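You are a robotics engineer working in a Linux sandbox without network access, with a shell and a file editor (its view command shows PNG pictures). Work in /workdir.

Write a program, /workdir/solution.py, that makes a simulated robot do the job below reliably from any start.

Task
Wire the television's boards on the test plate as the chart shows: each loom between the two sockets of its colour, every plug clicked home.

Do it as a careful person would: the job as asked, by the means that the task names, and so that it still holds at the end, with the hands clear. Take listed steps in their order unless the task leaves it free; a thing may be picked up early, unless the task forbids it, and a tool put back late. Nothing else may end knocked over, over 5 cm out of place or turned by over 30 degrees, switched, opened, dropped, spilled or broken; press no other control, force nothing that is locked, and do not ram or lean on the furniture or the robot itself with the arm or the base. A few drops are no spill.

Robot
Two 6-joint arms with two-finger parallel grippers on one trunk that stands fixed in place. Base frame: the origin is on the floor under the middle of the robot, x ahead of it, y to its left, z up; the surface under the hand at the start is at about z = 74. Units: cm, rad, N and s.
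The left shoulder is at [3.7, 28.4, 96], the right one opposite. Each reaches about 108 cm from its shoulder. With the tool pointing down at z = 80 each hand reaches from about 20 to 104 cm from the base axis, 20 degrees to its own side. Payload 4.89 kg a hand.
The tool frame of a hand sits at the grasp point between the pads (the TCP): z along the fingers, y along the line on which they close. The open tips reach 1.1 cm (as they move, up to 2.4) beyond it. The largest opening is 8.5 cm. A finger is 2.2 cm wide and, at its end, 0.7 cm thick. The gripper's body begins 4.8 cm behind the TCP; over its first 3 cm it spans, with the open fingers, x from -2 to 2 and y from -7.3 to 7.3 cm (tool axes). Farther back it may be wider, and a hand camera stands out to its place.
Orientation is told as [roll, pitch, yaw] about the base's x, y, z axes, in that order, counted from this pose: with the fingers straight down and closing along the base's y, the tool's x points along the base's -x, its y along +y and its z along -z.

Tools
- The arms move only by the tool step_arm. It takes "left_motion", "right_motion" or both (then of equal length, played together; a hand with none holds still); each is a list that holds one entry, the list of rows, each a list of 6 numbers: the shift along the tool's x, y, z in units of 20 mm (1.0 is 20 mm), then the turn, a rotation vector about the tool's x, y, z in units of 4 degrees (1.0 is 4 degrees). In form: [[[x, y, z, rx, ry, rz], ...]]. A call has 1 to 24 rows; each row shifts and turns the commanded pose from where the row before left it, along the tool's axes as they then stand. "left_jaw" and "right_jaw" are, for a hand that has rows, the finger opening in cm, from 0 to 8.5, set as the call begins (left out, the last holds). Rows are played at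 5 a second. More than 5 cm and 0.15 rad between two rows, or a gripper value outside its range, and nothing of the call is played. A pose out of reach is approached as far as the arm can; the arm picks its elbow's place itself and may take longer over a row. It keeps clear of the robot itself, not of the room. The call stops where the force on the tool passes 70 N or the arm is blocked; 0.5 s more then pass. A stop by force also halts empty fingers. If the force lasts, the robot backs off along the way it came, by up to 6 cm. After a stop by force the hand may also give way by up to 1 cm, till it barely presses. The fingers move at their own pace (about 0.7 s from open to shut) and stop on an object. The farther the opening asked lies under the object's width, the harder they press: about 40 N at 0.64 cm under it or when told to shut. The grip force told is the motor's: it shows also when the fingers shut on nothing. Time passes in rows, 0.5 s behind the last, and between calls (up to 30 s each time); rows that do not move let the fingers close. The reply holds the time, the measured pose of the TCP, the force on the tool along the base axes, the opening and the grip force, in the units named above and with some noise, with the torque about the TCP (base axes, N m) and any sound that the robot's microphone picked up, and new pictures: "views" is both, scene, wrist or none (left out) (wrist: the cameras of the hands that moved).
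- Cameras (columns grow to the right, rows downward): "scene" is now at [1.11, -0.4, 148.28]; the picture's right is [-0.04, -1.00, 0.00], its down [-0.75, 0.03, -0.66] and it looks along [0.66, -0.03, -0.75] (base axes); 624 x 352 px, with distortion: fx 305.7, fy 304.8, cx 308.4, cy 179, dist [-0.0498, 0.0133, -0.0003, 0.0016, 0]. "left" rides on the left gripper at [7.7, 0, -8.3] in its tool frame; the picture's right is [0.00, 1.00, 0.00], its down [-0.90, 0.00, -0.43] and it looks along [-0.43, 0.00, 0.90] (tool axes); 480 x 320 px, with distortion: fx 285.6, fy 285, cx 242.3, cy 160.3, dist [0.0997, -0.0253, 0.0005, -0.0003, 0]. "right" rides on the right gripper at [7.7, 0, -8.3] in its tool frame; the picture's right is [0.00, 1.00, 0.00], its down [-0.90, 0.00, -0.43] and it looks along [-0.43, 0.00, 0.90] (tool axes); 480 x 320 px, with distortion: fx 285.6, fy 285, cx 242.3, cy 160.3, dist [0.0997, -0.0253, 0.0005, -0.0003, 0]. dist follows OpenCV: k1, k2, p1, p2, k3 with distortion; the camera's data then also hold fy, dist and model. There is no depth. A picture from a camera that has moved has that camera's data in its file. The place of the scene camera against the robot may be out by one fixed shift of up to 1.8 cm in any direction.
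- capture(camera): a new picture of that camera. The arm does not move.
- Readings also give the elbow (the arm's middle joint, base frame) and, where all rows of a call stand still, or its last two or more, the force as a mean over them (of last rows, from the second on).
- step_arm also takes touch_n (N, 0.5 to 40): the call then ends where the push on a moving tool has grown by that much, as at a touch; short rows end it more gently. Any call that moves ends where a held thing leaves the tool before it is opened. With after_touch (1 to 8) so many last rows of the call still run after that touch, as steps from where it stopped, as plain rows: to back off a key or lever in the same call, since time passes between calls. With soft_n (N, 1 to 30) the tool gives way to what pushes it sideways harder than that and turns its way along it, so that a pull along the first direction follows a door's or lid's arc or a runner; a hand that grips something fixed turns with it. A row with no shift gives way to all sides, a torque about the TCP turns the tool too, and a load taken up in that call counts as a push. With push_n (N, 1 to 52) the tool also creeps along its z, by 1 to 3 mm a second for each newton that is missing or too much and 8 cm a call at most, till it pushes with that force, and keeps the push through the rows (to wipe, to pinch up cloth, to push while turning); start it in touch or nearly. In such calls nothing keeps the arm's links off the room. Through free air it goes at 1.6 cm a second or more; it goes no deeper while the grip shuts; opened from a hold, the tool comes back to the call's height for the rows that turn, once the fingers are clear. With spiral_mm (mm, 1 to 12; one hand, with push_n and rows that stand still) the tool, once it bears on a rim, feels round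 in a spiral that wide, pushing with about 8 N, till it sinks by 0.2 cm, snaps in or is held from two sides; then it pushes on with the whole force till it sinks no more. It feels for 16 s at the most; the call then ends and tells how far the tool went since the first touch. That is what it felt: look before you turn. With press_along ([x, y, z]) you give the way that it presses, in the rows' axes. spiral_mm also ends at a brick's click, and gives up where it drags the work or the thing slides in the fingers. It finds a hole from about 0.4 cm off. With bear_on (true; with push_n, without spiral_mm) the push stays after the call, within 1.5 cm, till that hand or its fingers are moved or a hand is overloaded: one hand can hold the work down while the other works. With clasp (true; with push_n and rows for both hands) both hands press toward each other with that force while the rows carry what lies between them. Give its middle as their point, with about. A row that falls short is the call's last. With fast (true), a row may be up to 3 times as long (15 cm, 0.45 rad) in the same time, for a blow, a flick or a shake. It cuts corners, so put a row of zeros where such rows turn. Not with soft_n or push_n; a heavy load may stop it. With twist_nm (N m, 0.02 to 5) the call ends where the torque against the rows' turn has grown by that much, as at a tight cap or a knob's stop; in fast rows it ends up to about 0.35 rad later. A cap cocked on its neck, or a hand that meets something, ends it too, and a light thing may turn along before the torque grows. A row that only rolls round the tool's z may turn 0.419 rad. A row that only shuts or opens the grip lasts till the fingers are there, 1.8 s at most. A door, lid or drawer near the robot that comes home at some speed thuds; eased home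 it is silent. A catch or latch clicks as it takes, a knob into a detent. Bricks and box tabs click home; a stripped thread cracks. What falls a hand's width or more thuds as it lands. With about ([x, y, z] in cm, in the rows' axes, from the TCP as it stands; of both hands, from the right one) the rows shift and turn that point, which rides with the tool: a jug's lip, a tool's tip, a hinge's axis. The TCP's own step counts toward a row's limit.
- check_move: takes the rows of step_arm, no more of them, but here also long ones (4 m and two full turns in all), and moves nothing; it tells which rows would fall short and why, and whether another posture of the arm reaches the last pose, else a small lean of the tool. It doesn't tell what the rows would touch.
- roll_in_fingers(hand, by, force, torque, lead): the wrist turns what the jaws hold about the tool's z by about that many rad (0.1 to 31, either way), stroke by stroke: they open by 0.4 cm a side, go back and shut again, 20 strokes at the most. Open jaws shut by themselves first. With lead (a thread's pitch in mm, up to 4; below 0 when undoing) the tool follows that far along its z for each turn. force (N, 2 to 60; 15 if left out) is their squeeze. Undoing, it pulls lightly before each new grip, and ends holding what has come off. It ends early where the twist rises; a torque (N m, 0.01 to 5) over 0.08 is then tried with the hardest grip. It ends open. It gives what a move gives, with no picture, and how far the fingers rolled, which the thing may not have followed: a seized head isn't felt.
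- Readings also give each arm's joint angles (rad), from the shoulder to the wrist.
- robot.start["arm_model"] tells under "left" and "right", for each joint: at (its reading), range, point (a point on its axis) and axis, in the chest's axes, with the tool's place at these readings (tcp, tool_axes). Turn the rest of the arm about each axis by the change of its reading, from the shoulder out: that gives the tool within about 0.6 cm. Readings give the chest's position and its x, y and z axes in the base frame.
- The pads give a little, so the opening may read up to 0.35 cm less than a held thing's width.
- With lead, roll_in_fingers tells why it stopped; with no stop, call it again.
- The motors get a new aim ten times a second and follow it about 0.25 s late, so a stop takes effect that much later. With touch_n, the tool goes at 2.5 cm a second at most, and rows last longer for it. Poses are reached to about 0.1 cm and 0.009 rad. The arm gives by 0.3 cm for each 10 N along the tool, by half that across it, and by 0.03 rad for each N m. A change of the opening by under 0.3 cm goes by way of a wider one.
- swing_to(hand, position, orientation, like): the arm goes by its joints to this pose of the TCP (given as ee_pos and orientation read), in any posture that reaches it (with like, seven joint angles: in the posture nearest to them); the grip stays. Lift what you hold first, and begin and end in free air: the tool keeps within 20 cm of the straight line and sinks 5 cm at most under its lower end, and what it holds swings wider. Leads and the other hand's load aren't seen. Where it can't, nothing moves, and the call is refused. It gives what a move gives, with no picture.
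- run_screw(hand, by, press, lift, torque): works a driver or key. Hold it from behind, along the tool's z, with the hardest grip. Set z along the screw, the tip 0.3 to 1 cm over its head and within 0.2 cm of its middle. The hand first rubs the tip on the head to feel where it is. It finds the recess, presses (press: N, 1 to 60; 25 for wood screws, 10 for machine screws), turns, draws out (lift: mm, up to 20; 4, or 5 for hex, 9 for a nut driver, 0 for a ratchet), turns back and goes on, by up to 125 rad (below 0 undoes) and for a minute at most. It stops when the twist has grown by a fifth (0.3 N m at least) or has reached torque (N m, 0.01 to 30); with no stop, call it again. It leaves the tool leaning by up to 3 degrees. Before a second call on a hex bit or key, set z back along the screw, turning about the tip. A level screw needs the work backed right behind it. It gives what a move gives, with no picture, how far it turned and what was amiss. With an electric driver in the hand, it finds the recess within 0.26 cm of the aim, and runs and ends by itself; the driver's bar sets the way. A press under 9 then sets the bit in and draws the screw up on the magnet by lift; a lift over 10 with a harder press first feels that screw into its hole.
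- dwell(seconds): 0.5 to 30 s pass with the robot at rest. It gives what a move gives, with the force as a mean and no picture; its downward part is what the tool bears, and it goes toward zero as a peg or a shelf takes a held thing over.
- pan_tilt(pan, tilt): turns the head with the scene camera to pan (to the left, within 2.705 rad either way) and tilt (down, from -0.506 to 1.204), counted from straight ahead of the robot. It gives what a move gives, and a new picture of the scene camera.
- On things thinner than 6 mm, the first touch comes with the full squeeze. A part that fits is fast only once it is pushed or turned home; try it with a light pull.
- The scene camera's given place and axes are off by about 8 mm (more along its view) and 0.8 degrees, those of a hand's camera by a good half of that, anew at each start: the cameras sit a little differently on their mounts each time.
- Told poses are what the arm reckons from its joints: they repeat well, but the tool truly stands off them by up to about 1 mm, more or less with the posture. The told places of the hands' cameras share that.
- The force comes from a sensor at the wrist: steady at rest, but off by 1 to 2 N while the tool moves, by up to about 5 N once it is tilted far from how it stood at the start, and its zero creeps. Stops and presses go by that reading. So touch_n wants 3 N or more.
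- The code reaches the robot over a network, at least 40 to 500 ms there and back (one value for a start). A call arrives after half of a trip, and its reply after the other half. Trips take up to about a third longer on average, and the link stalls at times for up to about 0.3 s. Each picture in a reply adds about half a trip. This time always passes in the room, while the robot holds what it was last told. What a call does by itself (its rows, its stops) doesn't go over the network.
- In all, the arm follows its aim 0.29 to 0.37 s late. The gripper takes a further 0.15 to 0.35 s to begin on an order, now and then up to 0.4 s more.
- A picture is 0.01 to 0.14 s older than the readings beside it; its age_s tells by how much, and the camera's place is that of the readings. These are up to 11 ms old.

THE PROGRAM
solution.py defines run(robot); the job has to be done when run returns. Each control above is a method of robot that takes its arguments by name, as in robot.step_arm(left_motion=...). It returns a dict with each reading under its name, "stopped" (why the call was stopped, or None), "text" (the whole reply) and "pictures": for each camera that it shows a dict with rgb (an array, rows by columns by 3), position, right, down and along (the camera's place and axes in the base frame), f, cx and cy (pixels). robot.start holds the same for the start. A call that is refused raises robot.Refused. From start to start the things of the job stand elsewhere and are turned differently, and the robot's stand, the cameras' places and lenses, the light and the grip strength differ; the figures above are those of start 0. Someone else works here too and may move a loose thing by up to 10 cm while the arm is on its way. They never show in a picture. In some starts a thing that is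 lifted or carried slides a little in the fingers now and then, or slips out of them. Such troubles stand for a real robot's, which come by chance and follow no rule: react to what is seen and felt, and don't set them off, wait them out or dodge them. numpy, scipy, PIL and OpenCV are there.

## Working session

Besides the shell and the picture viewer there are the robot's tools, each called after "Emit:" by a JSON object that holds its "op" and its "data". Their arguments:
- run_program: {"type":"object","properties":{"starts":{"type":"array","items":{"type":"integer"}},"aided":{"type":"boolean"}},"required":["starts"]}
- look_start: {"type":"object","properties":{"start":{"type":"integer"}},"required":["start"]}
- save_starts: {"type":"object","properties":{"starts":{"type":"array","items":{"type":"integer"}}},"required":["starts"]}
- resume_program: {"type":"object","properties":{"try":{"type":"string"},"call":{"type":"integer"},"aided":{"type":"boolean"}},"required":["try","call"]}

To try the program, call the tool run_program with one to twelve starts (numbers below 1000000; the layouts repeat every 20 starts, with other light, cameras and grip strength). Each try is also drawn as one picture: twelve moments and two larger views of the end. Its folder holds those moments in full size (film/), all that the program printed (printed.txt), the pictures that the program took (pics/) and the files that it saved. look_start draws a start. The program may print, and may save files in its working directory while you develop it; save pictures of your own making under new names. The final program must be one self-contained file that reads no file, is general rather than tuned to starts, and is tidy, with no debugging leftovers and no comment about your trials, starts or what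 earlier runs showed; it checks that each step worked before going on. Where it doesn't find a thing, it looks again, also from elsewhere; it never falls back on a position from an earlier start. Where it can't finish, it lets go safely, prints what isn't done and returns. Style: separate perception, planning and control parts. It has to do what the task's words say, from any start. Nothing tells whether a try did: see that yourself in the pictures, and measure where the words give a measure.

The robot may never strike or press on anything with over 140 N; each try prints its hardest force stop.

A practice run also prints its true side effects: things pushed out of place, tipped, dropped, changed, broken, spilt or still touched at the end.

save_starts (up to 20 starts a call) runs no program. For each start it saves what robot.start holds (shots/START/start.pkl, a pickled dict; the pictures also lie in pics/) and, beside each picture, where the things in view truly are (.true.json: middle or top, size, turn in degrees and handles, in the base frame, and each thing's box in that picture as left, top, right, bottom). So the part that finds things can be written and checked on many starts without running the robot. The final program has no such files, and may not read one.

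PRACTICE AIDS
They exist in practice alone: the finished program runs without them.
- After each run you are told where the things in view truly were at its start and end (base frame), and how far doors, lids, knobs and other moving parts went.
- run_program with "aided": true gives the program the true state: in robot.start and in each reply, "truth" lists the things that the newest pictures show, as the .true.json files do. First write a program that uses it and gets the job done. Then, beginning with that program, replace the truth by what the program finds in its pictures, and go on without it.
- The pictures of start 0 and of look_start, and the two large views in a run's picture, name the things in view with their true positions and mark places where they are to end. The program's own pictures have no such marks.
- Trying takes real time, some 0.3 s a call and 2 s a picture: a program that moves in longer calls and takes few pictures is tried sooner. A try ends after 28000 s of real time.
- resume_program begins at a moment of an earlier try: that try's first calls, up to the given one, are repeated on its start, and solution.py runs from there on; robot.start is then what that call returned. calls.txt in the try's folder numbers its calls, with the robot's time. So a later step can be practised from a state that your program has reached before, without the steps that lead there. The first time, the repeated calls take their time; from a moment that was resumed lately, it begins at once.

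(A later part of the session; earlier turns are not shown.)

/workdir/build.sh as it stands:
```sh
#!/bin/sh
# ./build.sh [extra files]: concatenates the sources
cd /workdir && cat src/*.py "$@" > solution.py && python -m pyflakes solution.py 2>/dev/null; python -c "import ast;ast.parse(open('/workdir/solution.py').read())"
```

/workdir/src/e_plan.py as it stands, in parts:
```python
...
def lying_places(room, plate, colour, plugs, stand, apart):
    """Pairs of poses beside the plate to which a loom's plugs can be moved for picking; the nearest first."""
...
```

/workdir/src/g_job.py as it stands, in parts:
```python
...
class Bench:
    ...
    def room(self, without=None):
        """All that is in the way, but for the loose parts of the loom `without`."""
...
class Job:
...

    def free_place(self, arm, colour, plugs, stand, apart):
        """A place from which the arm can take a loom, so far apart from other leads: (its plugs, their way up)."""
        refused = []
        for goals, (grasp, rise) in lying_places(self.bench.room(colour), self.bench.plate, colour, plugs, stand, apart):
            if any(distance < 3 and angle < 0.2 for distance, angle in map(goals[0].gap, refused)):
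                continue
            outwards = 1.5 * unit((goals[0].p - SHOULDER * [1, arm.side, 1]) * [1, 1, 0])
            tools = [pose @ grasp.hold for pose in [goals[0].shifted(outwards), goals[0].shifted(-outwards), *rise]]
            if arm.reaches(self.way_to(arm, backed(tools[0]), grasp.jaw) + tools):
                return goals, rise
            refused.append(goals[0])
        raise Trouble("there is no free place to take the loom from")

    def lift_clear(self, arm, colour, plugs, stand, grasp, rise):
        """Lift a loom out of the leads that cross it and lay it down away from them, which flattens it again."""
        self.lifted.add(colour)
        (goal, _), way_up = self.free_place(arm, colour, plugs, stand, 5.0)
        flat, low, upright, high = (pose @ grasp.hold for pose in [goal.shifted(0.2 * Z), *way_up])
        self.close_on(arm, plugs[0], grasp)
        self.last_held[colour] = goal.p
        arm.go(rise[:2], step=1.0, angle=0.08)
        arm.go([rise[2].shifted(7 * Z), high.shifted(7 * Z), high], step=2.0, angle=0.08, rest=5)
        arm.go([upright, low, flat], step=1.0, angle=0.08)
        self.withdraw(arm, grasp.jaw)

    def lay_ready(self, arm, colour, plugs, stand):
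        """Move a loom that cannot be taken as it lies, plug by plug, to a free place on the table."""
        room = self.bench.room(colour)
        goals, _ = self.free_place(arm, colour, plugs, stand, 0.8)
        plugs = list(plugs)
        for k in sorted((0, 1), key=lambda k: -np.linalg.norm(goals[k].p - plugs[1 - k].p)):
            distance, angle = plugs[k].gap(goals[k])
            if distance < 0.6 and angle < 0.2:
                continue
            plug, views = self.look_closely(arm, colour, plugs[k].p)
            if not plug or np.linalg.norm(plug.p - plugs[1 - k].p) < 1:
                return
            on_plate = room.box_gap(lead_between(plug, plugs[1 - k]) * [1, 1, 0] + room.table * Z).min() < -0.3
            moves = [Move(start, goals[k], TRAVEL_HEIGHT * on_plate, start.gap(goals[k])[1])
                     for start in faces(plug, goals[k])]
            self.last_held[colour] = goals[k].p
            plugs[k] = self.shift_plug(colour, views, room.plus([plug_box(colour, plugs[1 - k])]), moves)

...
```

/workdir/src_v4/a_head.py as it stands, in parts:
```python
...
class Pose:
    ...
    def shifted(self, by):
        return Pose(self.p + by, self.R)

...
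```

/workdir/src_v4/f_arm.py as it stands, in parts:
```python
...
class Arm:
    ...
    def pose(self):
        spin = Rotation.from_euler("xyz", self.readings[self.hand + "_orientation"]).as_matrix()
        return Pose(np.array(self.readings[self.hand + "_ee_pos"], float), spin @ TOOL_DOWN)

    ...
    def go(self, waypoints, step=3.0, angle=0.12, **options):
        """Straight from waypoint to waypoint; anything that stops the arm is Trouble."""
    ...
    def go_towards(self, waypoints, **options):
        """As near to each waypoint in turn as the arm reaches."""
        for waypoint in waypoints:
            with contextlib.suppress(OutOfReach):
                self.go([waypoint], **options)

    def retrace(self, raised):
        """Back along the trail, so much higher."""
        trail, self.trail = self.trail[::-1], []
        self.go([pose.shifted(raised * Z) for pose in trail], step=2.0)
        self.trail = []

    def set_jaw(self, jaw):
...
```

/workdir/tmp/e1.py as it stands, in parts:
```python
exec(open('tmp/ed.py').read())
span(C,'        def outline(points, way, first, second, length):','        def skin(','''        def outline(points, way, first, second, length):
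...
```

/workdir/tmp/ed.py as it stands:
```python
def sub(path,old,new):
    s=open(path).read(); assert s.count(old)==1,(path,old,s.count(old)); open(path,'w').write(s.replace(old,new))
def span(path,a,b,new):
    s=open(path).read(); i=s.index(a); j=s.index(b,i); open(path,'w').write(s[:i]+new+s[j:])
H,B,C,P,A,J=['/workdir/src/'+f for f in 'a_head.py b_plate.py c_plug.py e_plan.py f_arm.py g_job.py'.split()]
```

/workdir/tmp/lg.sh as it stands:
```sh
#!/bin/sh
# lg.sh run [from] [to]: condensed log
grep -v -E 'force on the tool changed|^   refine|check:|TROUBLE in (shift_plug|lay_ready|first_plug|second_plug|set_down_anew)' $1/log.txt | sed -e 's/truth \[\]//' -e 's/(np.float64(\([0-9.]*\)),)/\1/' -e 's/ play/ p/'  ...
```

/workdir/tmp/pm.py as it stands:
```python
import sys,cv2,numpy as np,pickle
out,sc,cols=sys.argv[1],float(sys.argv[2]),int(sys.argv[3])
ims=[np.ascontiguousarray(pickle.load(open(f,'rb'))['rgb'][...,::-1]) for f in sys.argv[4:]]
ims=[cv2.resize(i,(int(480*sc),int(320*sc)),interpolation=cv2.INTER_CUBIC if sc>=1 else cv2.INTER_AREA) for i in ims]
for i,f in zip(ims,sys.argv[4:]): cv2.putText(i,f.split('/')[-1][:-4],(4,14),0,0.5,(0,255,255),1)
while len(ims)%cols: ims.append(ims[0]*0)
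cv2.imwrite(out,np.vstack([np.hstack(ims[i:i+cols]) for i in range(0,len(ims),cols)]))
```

View /workdir/tmp/m.png

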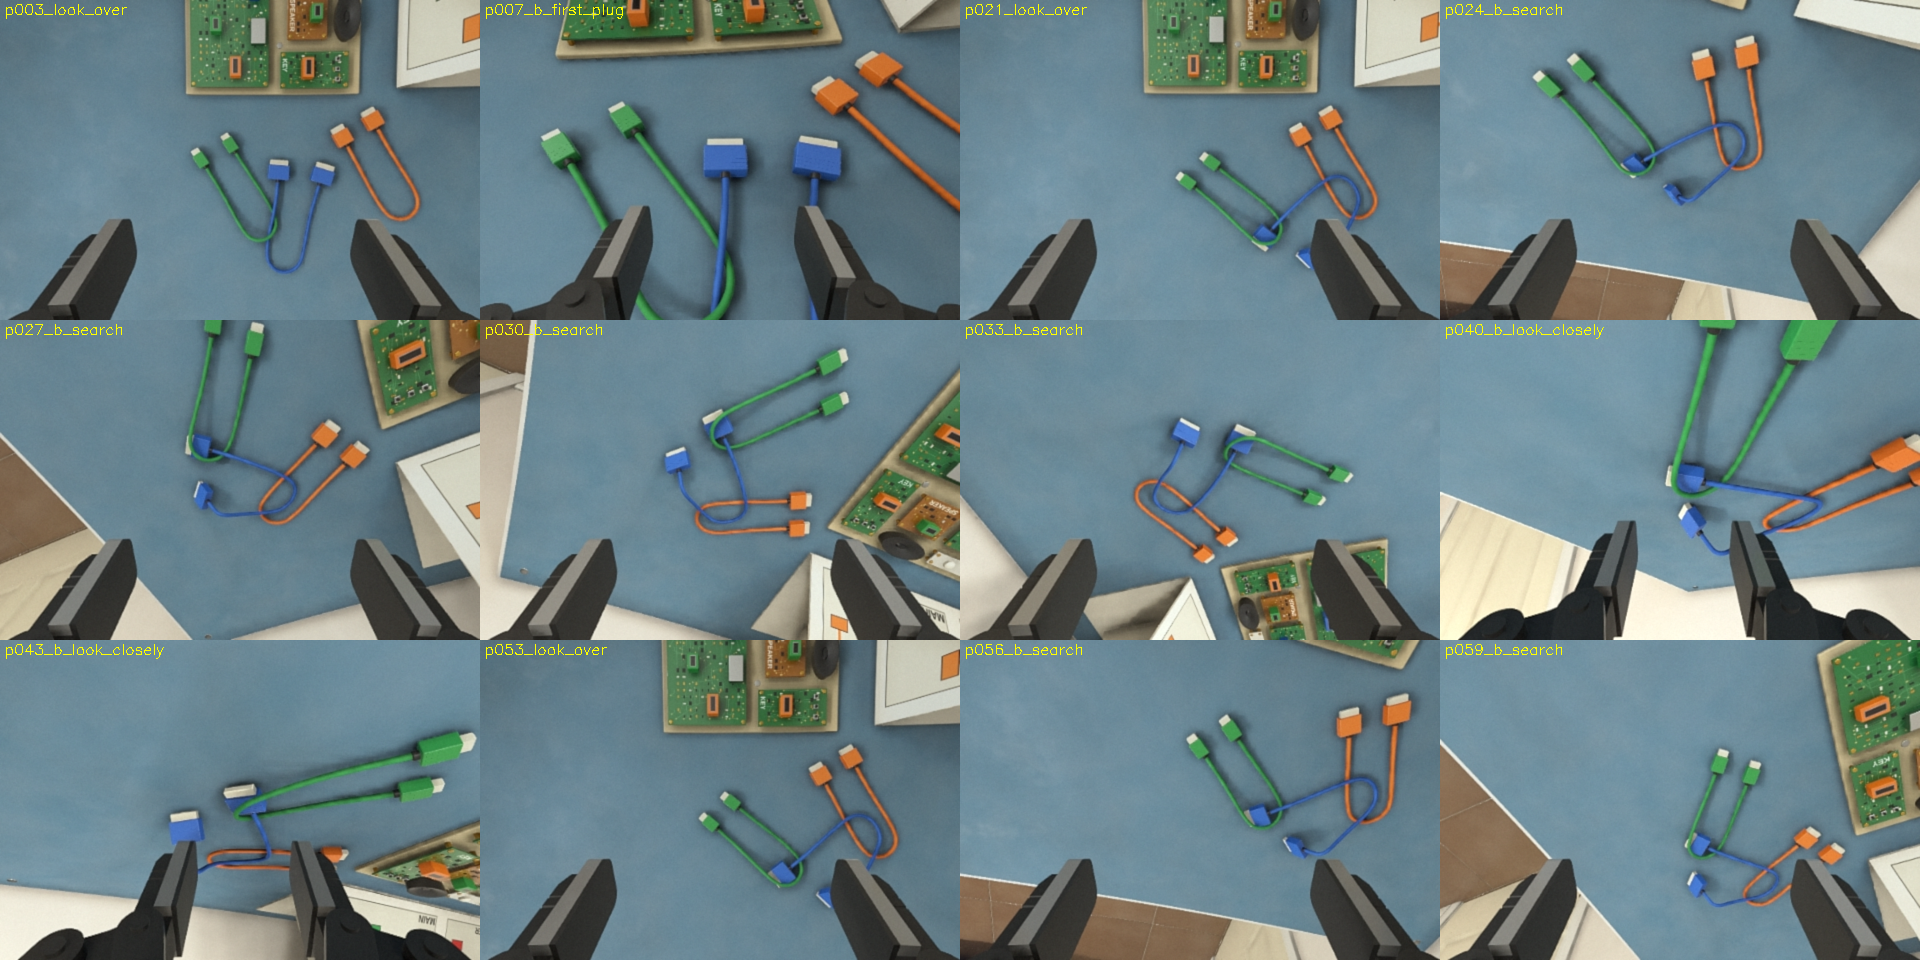

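```bash
cd /workdir && W=170 sh tmp/lg.sh runs/056_start38 50 80 | grep -v free_place; ls runs/056_start38/p*.pkl | sed -n 20,44p | xargs -n1 basename | tr '\n' ' '; python3 tmp/pm.py tmp/m.png 1 4 $(ls runs/056_start38/p*.pkl | sed -n 17,32p)
```

```text
[99] search right blue [[63.34 -33.02 74.54] [78.99 -37.35 75.33] [54.46 -0.99 74.04] [78.46 -0.93 74.04]] 2
   search -> [P([-6.36 -38.45 0.50] a[-0.17 0.99 0] n[0 0 1.00]) P([2.50 -43.44 1.75] a[-0.53 0.77 0.35] n[-0.77 -0.61 0.17])]
   truth [[2.34 -43.55 1.86] y44 t114, [-6.34 -38.53 0.46] y79 t90]
   plan_first P([-6.36 -38.45 0.50] a[-0.17 0.99 0] n[0 0 1.00]) twin [1.25 7.88 -6.43] (0.7, 8.3) None
[111] lay_ready right blue [P([-6.36 -38.45 0.50] a[-0.17 0.99 0] n[0 0 1.00]) P([2.50 -43.44 1.75] a[-0.53 0.77 0.35] n[-0.77 -0.61 0.17])] [0.70 8.30]
[114] look_closely right blue [62.19 -34.42 74.54]
   look_closely -> [P([-6.34 -38.48 0.50] a[-0.21 0.98 0] n[0 0 1.00]) [. .]]
   truth [[2.34 -43.55 1.86] y44 t114, [-6.34 -38.53 0.46] y79 t90]
[120] shift_plug 2
[122] close_on right P([-6.34 -38.48 0.50] a[-0.21 0.98 0] n[0 0 1.00]) G(slant0 at[-0.40 0 -2.75] p0.55 c0.61)
   opening 0.27 off [0 -0.07 -0.12]
   shift_plug -> P([-11.00 -35.50 0.50] a[0.26 0.97 0] n[0 0 1.00])
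   truth [[-0.26 -42.84 1.86] y16 t114, [-11.44 -35.42 0.46] y78 t90]
[130] look_closely right blue [71.06 -39.38 75.79]
   look_closely -> [P([-0.20 -42.72 1.85] a[-0.23 0.88 0.41] n[0.96 0.28 -0.06]) [. .]]
   truth [[-0.26 -42.84 1.86] y16 t114, [-11.44 -35.42 0.46] y78 t90]
[136] shift_plug 2
[136] let_go
[136] first_plug blue
[139] search right blue [[63.34 -33.02 74.54] [62.19 -34.42 74.54] [54.46 -0.99 74.04] [78.46 -0.93 74.04]] 2
   search -> [P([-11.36 -35.38 0.50] a[-0.08 1.00 0] n[0 0 1.00]) P([-0.15 -42.69 1.72] a[-0.16 0.92 0.35] n[0.97 0.21 -0.10])]
   truth [[-0.26 -42.84 1.86] y16 t114, [-11.44 -35.42 0.46] y78 t90]
   plan_first P([-11.36 -35.38 0.50] a[-0.08 1.00 0] n[0 0 1.00]) twin [1.22 10.63 -8.14] (0.7, 8.3) None
[151] lay_ready right blue [P([-11.36 -35.38 0.50] a[-0.08 1.00 0] n[0 0 1.00]) P([-0.15 -42.69 1.72] a[-0.16 0.92 0.35] n[-0.97 -0.21 0.10])] [0.70 8.30]
[152] look_closely right blue [57.17 -31.36 74.54]
   look_closely -> [P([-11.37 -35.41 0.50] a[-0.12 0.99 0] n[0 0 1.00]) [. .]]
   truth [[-0.26 -42.84 1.86] y16 t114, [-11.44 -35.42 0.46] y78 t90]
p096_b_look_closely.pkl p099_look_over.pkl p102_b_search.pkl p105_b_search.pkl p108_b_search.pkl p111_b_search.pkl p117_b_look_closely.pkl p120_b_look_closely.pkl p130_b_lay_ready.pkl p133_b_look_closely.pkl p136_b_look_closely.pkl p139_look_over.pkl p142_b_search.pkl p145_b_search.pkl p148_b_search.pkl p151_b_search.pkl p155_b_look_closely.pkl p158_b_look_closely.pkl p168_b_lay_ready.pkl p171_b_look_closely.pkl p174_b_look_closely.pkl p177_look_over.pkl p180_b_search.pkl p183_b_search.pkl p186_b_search.pkl 
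```

View /workdir/tmp/m.png

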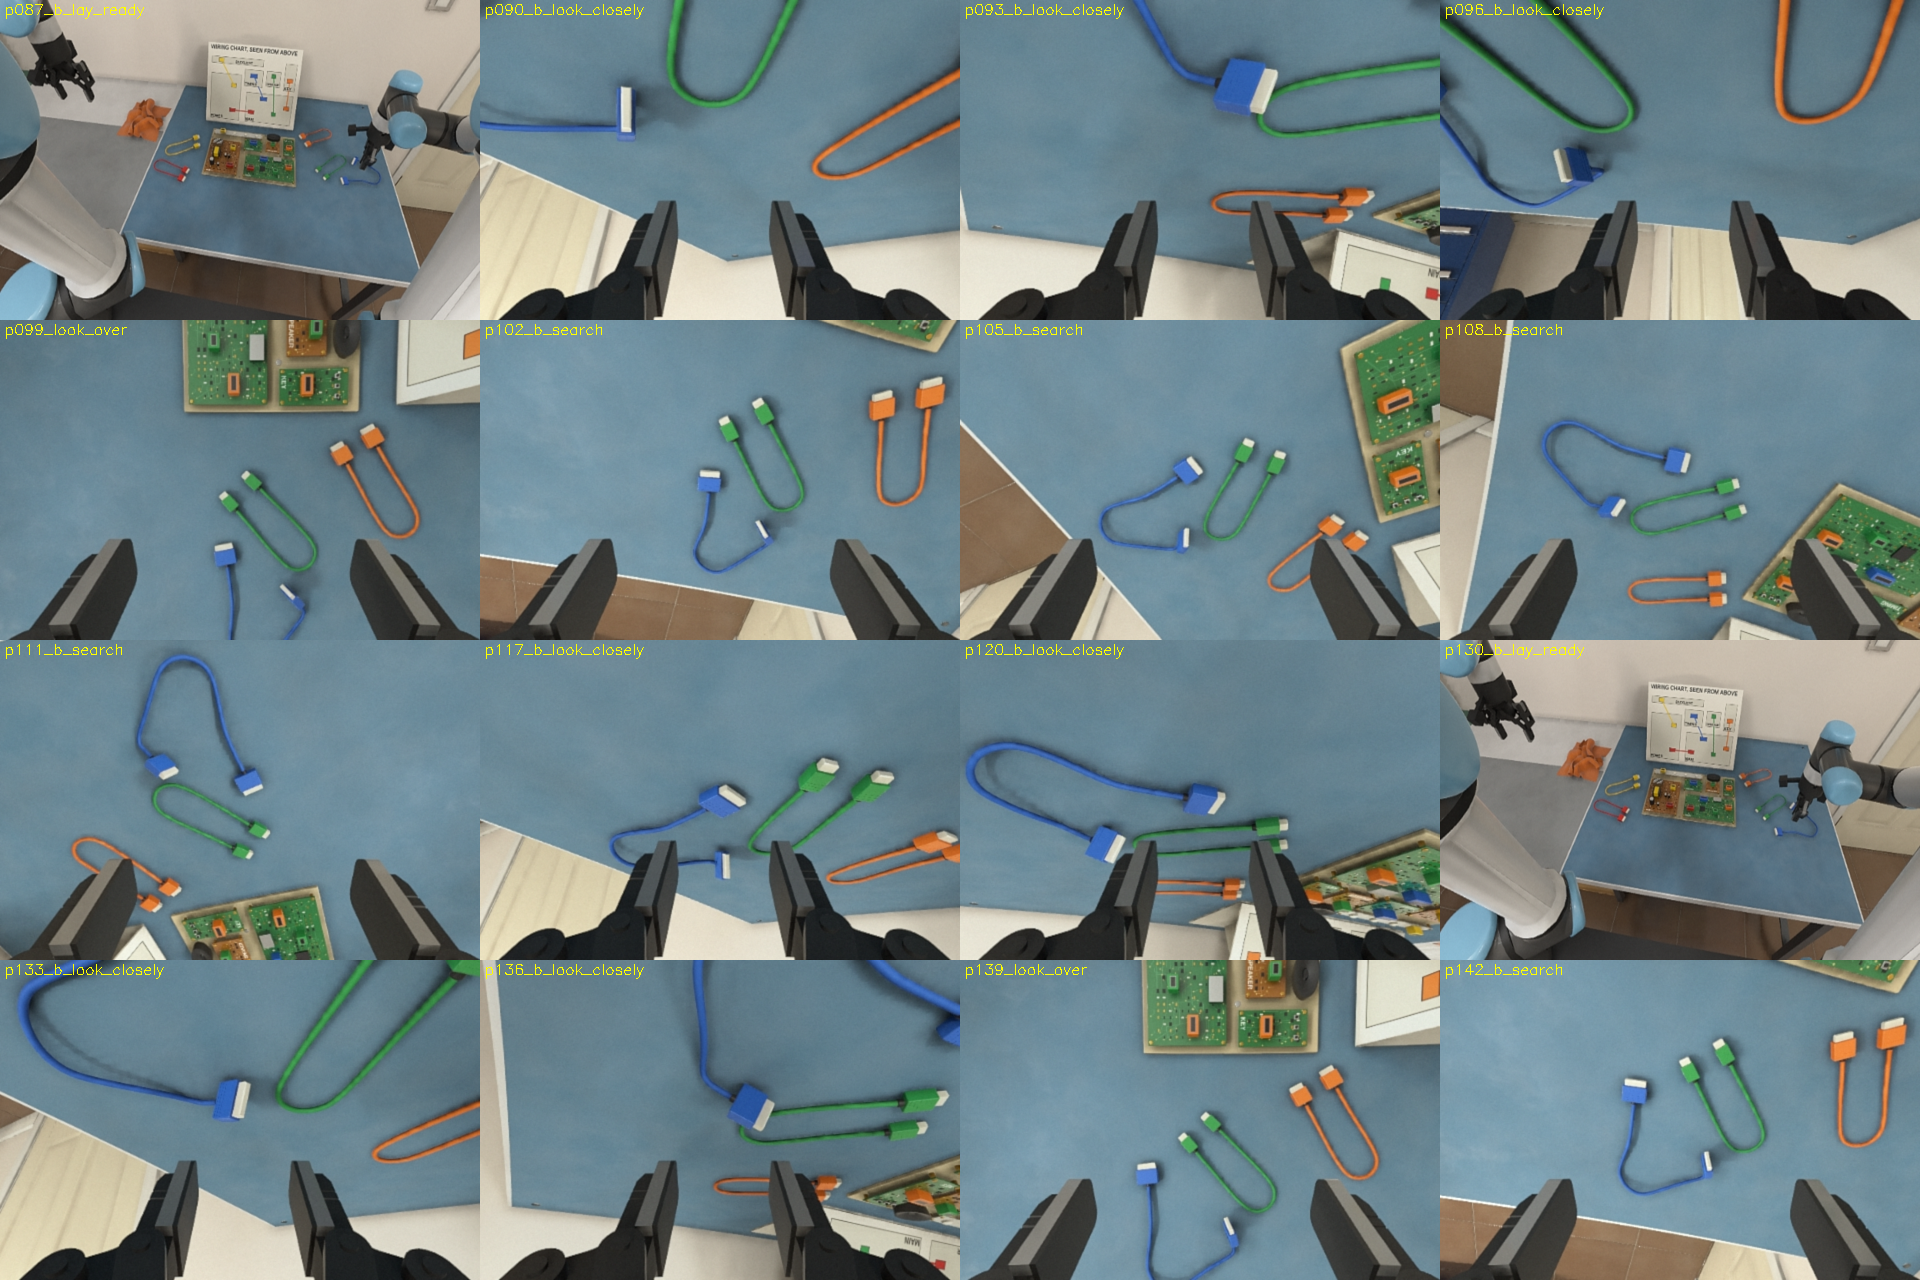

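```bash
cd /workdir && python3 - <<'E'
exec(open('tmp/ed.py').read())
sub(A,'''        trail, self.trail = self.trail[::-1], []
        self.go([pose.shifted(raised * Z) for pose in trail], step=2.0)
        self.trail = []
''','''        trail = [pose.shifted(higher * Z) for pose in reversed(self.trail)]
        for first in range(0, len(trail), 6):
            with contextlib.suppress(OutOfReach):
                self.go(trail[first:first + 6], step=2.0)
        self.trail = []
''')
sub(A,'''    def retrace(self, raised):
        """Back along the trail, so much higher."""''','''    def retrace(self, higher):
        """Back along the trail, so much higher, leaving out stretches that are out of reach."""''')
sub(J,'''    def free_place(self, arm, colour, plugs, stand, apart):
        """A place from which the arm can take a loom, so far apart from other leads: (its plugs, their way up)."""
        refused = []
        for goals, (grasp, rise) in lying_places(self.bench.room(colour), self.bench.plate, colour, plugs, stand, apart):
''','''    def free_place(self, arm, room, colour, plugs, stand, apart):
        """A place from which the arm can take a loom, so far apart from the room's leads: (its plugs, their way up)."""
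        refused = []
        for goals, (grasp, rise) in lying_places(room, self.bench.plate, colour, plugs, stand, apart):
''')
sub(J,"self.free_place(arm, colour, plugs, stand, 5.0)","self.free_place(arm, self.bench.room(), colour, plugs, stand, 5.0)")
sub(J,"self.free_place(arm, colour, plugs, stand, 0.8)","self.free_place(arm, room, colour, plugs, stand, 0.8)")
sub(J,'''        arm.go([rise[2].shifted(7 * Z), high.shifted(7 * Z), high], step=2.0, angle=0.08, rest=5)
        arm.go([upright, low, flat], step=1.0, angle=0.08)
''','''        arm.go_towards([rise[2].shifted(6 * Z), high.shifted(6 * Z)], step=2.0, angle=0.08, rest=5)
        arm.go([high, upright, low, flat], step=1.0, angle=0.08)
''')
E
./build.sh dev.py tmp/x1.py
```

```text
(no output)
```

Emit:
{"op": "resume_program", "data": {"try": "041_start38", "call": 54, "aided": true}}

```text
start 38: the program ran to its end; ended at 707 s after 316 calls; force stops 0; side effects: none; picture: runs/057_start38/film.png
truly, at the start (base frame, cm): red loom middle [57.3, 38.0, 74.3]; red plug middle [53.5, 30.3, 74.5], turned 65.0 degrees; red plug middle [57.2, 29.8, 74.5], turned -58.0 degrees; yellow loom middle [67.6, 36.1, 74.3]; yellow plug middle [69.6, 28.2, 74.5], turned -79.0 degrees; yellow plug middle [74.0, 29.7, 74.5], turned 129.0 degrees; blue loom middle [70.5, -32.4, 74.4]; blue plug middle [70.1, -23.9, 74.6], turned 76.0 degrees; blue plug middle [73.0, -24.5, 74.5], turned 76.0 degrees; green loom middle [64.8, -28.6, 74.5]; green plug middle [58.0, -22.9, 74.5], turned 54.0 degrees; green plug middle [62.1, -20.8, 74.5], turned 34.0 degrees; orange loom middle [84.1, -26.7, 74.3]; orange plug middle [78.0, -20.7, 74.5], turned 41.0 degrees; orange plug middle [81.9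, -18.4, 74.5], turned -86.0 degrees; wiring chart middle [94.7, 6.8, 87.3], turned -90.0 degrees
truly, at the end (base frame, cm): red loom middle [57.3, 38.0, 74.3]; red plug middle [53.5, 30.3, 74.5], turned 65.0 degrees; red plug middle [57.2, 29.8, 74.5], turned -58.0 degrees; yellow loom middle [67.6, 36.1, 74.3]; yellow plug middle [69.6, 28.2, 74.5], turned -79.0 degrees; yellow plug middle [74.0, 29.7, 74.5], turned 129.0 degrees; blue loom middle [52.0, -38.9, 75.2]; blue plug middle [52.9, -31.5, 75.0], turned 63.0 degrees; blue plug middle [58.2, -32.6, 74.5], turned 63.0 degrees; green loom middle [56.1, -35.8, 74.3]; green plug middle [59.7, -28.5, 74.5], turned 79.0 degrees; green plug middle [61.6, -29.4, 74.5], turned -16.0 degrees; orange loom middle [84.1, -26.7, 74.3]; orange plug middle [78.0, -20.7, 74.5], turned 41.0 degrees; orange plug middle [81.9, -18.4, 74.5], turned -86.0 degrees
blue: the loom is no longer where it was
blue: the loom is no longer where it was
blue: the loom is no longer where it was
blue: the loom is no longer where it was
blue: the loom is no longer where it was
blue: the loom is no longer where it was
blue: the loom is no longer where it was
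blue: the loom is no longer where it was
blue: the loom is no longer where it was
green: the fingers shut to 0.00 cm on a width of 0.40 cm
green: the fingers shut to 0.00 cm on a width of 0.40 cm
green: the fingers shut to 0.00 cm on a width of 0.40 cm
green: the fingers shut to 0.00 cm on a width of 0.40 cm
green: the fingers shut to 0.00 cm on a width of 0.40 cm
green: the fingers shut to 0.00 cm on a width of 0.40 cm
green: the fingers shut to 0.00 cm on a width of 0.40 cm
green: the fingers shut to 0.00 cm on a width of 0.40 cm
green: the fingers met something short of the plug
green: the fingers met something short of the plug
```

```bash
cd /workdir && W=170 sh tmp/lg.sh runs/057_start38 1 18 | grep -v 'free_place right'; grep refine runs/057_start38/log.txt | head -3 | cut -c1-200; python3 tmp/pm.py tmp/m.png 1.3 3 $(ls runs/057_start38/p*.pkl | sed -n 3,5p) $(ls runs/057_start38/p*_g_*.pkl | sed -n 1,3p)
```

```text
[0] first_plug blue
   plan_first P([0.82 -29.31 0.50] a[0.09 1.00 0] n[0 0 1.00]) twin [0 6.05 0] (0.7, 8.3) swing 0 top 23
   plan_first P([0.88 -29.36 0.50] a[0.08 1.00 0] n[0 0 1.00]) twin [0 6.08 -0.05] (0.7, 8.3) swing 0 top 23
[9] lift_clear right blue [P([0.88 -29.36 0.50] a[0.08 1.00 0] n[0 0 1.00]) P([6.94 -29.92 0.50] a[0.29 0.96 0] n[0 0 1.00])] [0.70 8.30] G(slant55 at[0.40 0 0.04] p0.50 
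   free_place -> [[P([-15.50 -35.50 0.50] a[0.26 0.97 0] n[0 0 1.00]) P([-9.70 -37.05 0.50] a[0.26 0.97 0] n[0 0 1.00])] [P([-15.50 -35.50 2.00] a[0.26 0.97 0] n[0 0 1.00
[10] close_on right P([0.88 -29.36 0.50] a[0.08 1.00 0] n[0 0 1.00]) G(slant55 at[0.40 0 0.04] p0.50 c0.17)
   opening 2.81 off [-0.07 0 0.07]
[20] first_plug blue
   plan_first P([-15.99 -35.54 0.50] a[0.52 0.85 0] n[0 0 1.00]) twin [0 5.88 1.81] (0.7, 8.3) swing 0 top 23
[27] let_go
[29] first_plug blue
   plan_first P([-15.98 -35.53 0.50] a[0.52 0.85 0] n[0 0 1.00]) twin [0 5.87 1.79] (0.7, 8.3) swing 0 top 23
[36] let_go
[38] first_plug blue
   plan_first P([-15.98 -35.53 0.50] a[0.52 0.86 0] n[0 0 1.00]) twin [0 5.90 1.75] (0.7, 8.3) swing 0 top 23
[45] let_go
[47] first_plug blue
```

View /workdir/tmp/m.png

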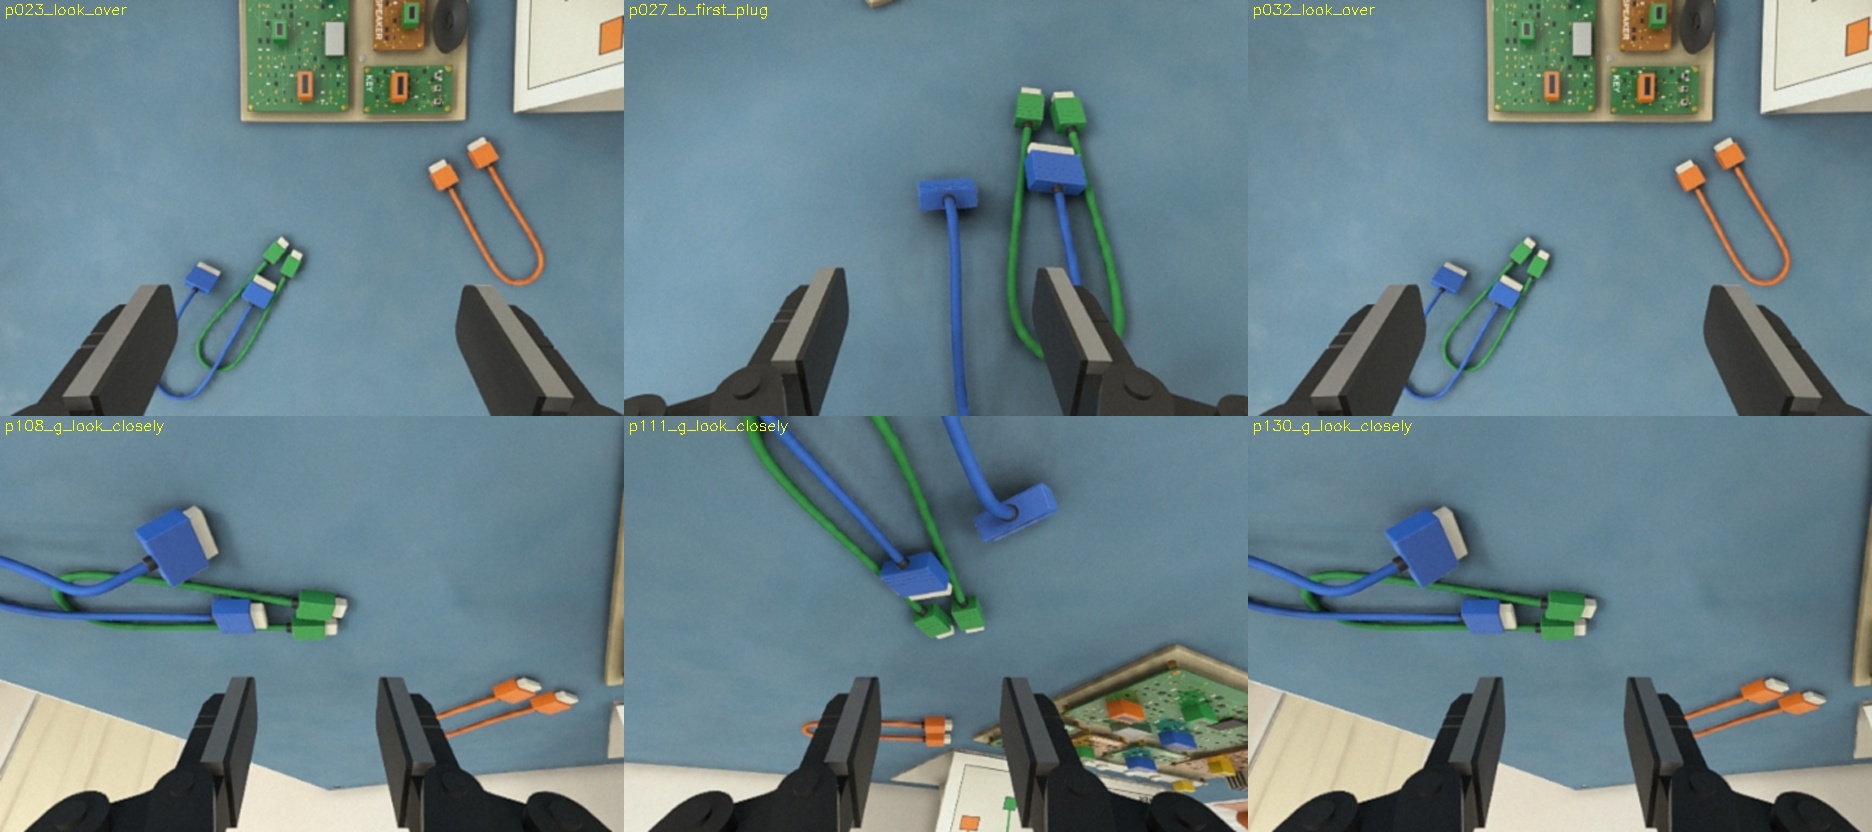

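```bash
cd /workdir && W=170 sh tmp/lg.sh runs/057_start38 36 56 | grep -v 'free_place right'; grep -A1 close_on runs/057_start38/log.txt | grep -E 'close_on right|met' | cut -c1-150 | tail -8
```

```text
[101] first_plug green
   plan_first P([-6.60 -34.07 0.50] a[0.47 0.88 0] n[0 0 1.00]) twin [0 -2.09 0.48] (0, -13.2) None
[104] lay_ready right green [P([-6.60 -34.07 0.50] a[0.47 0.88 0] n[0 0 1.00]) P([-8.22 -32.67 0.50] a[0.67 0.75 0] n[0 0 1.00])] [0 -13.20]
   free_place -> [[P([-0.50 -35.50 0.50] a[0.50 0.87 0] n[0 0 1.00]) P([-4.57 -33.15 0.50] a[0.50 0.87 0] n[0 0 1.00])] [P([-0.50 -35.50 2.00] a[0.50 0.87 0] n[0 0 1.00])
[105] look_closely right green [61.93 -30.04 74.54]
   look_closely -> [P([-6.45 -34.09 0.50] a[0.44 0.90 0] n[0 0 1.00]) [. .]]
   truth [[-8.13 -32.72 0.46] y-134 t90, [-6.43 -34.13 0.46] y-8 t90]
[111] shift_plug 2
[118] close_on right P([-6.12 -35.58 -1.11] a[0.67 0.27 -0.69] n[0.64 0.26 0.73]) G(slant35 at[0.23 0 -3.65] p0.55 c1.27)
   TROUBLE in close_on the fingers shut to 0.00 cm on a width of 0.40 cm
[121] let_go
[123] first_plug green
   plan_first P([-6.62 -34.07 0.50] a[0.47 0.88 0] n[0 0 1.00]) twin [0 -2.10 0.47] (0, -13.2) None
[126] lay_ready right green [P([-6.62 -34.07 0.50] a[0.47 0.88 0] n[0 0 1.00]) P([-8.25 -32.66 0.50] a[0.66 0.75 0] n[0 0 1.00])] [0 -13.20]
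   free_place -> [[P([-0.50 -35.50 0.50] a[0.50 0.87 0] n[0 0 1.00]) P([-4.57 -33.15 0.50] a[0.50 0.87 0] n[0 0 1.00])] [P([-0.50 -35.50 2.00] a[0.50 0.87 0] n[0 0 1.00])
[127] look_closely right green [61.91 -30.04 74.54]
   look_closely -> [P([-6.51 -34.07 0.50] a[0.45 0.89 0] n[0 0 1.00]) [. .]]
   truth [[-8.13 -32.72 0.46] y-134 t90, [-6.43 -34.13 0.46] y-8 t90]
[133] shift_plug 2
[249] close_on right P([-6.51 -34.79 -1.10] a[0.69 0.38 -0.62] n[0.55 0.30 0.78]) G(slant20 at[-0.02 0 -3.78] play0.55 c1.08)
[270] close_on right P([-6.43 -34.71 -0.95] a[0.71 0.40 -0.58] n[0.51 0.29 0.81]) G(slant20 at[-0.02 0 -3.78] play0.55 c1.08)
[291] close_on right P([-6.34 -34.76 -1.07] a[0.70 0.41 -0.59] n[0.51 0.29 0.81]) G(slant35 at[0.23 0 -3.65] play0.55 c1.27)
   TROUBLE in close_on the fingers met something short of the plug
   TROUBLE in shift_plug the fingers met something short of the plug
[312] close_on right P([-6.55 -34.89 -1.19] a[0.68 0.32 -0.66] n[0.59 0.28 0.75]) G(slant35 at[0.23 0 -3.65] play0.55 c1.27)
   TROUBLE in close_on the fingers met something short of the plug
   TROUBLE in shift_plug the fingers met something short of the plug
```

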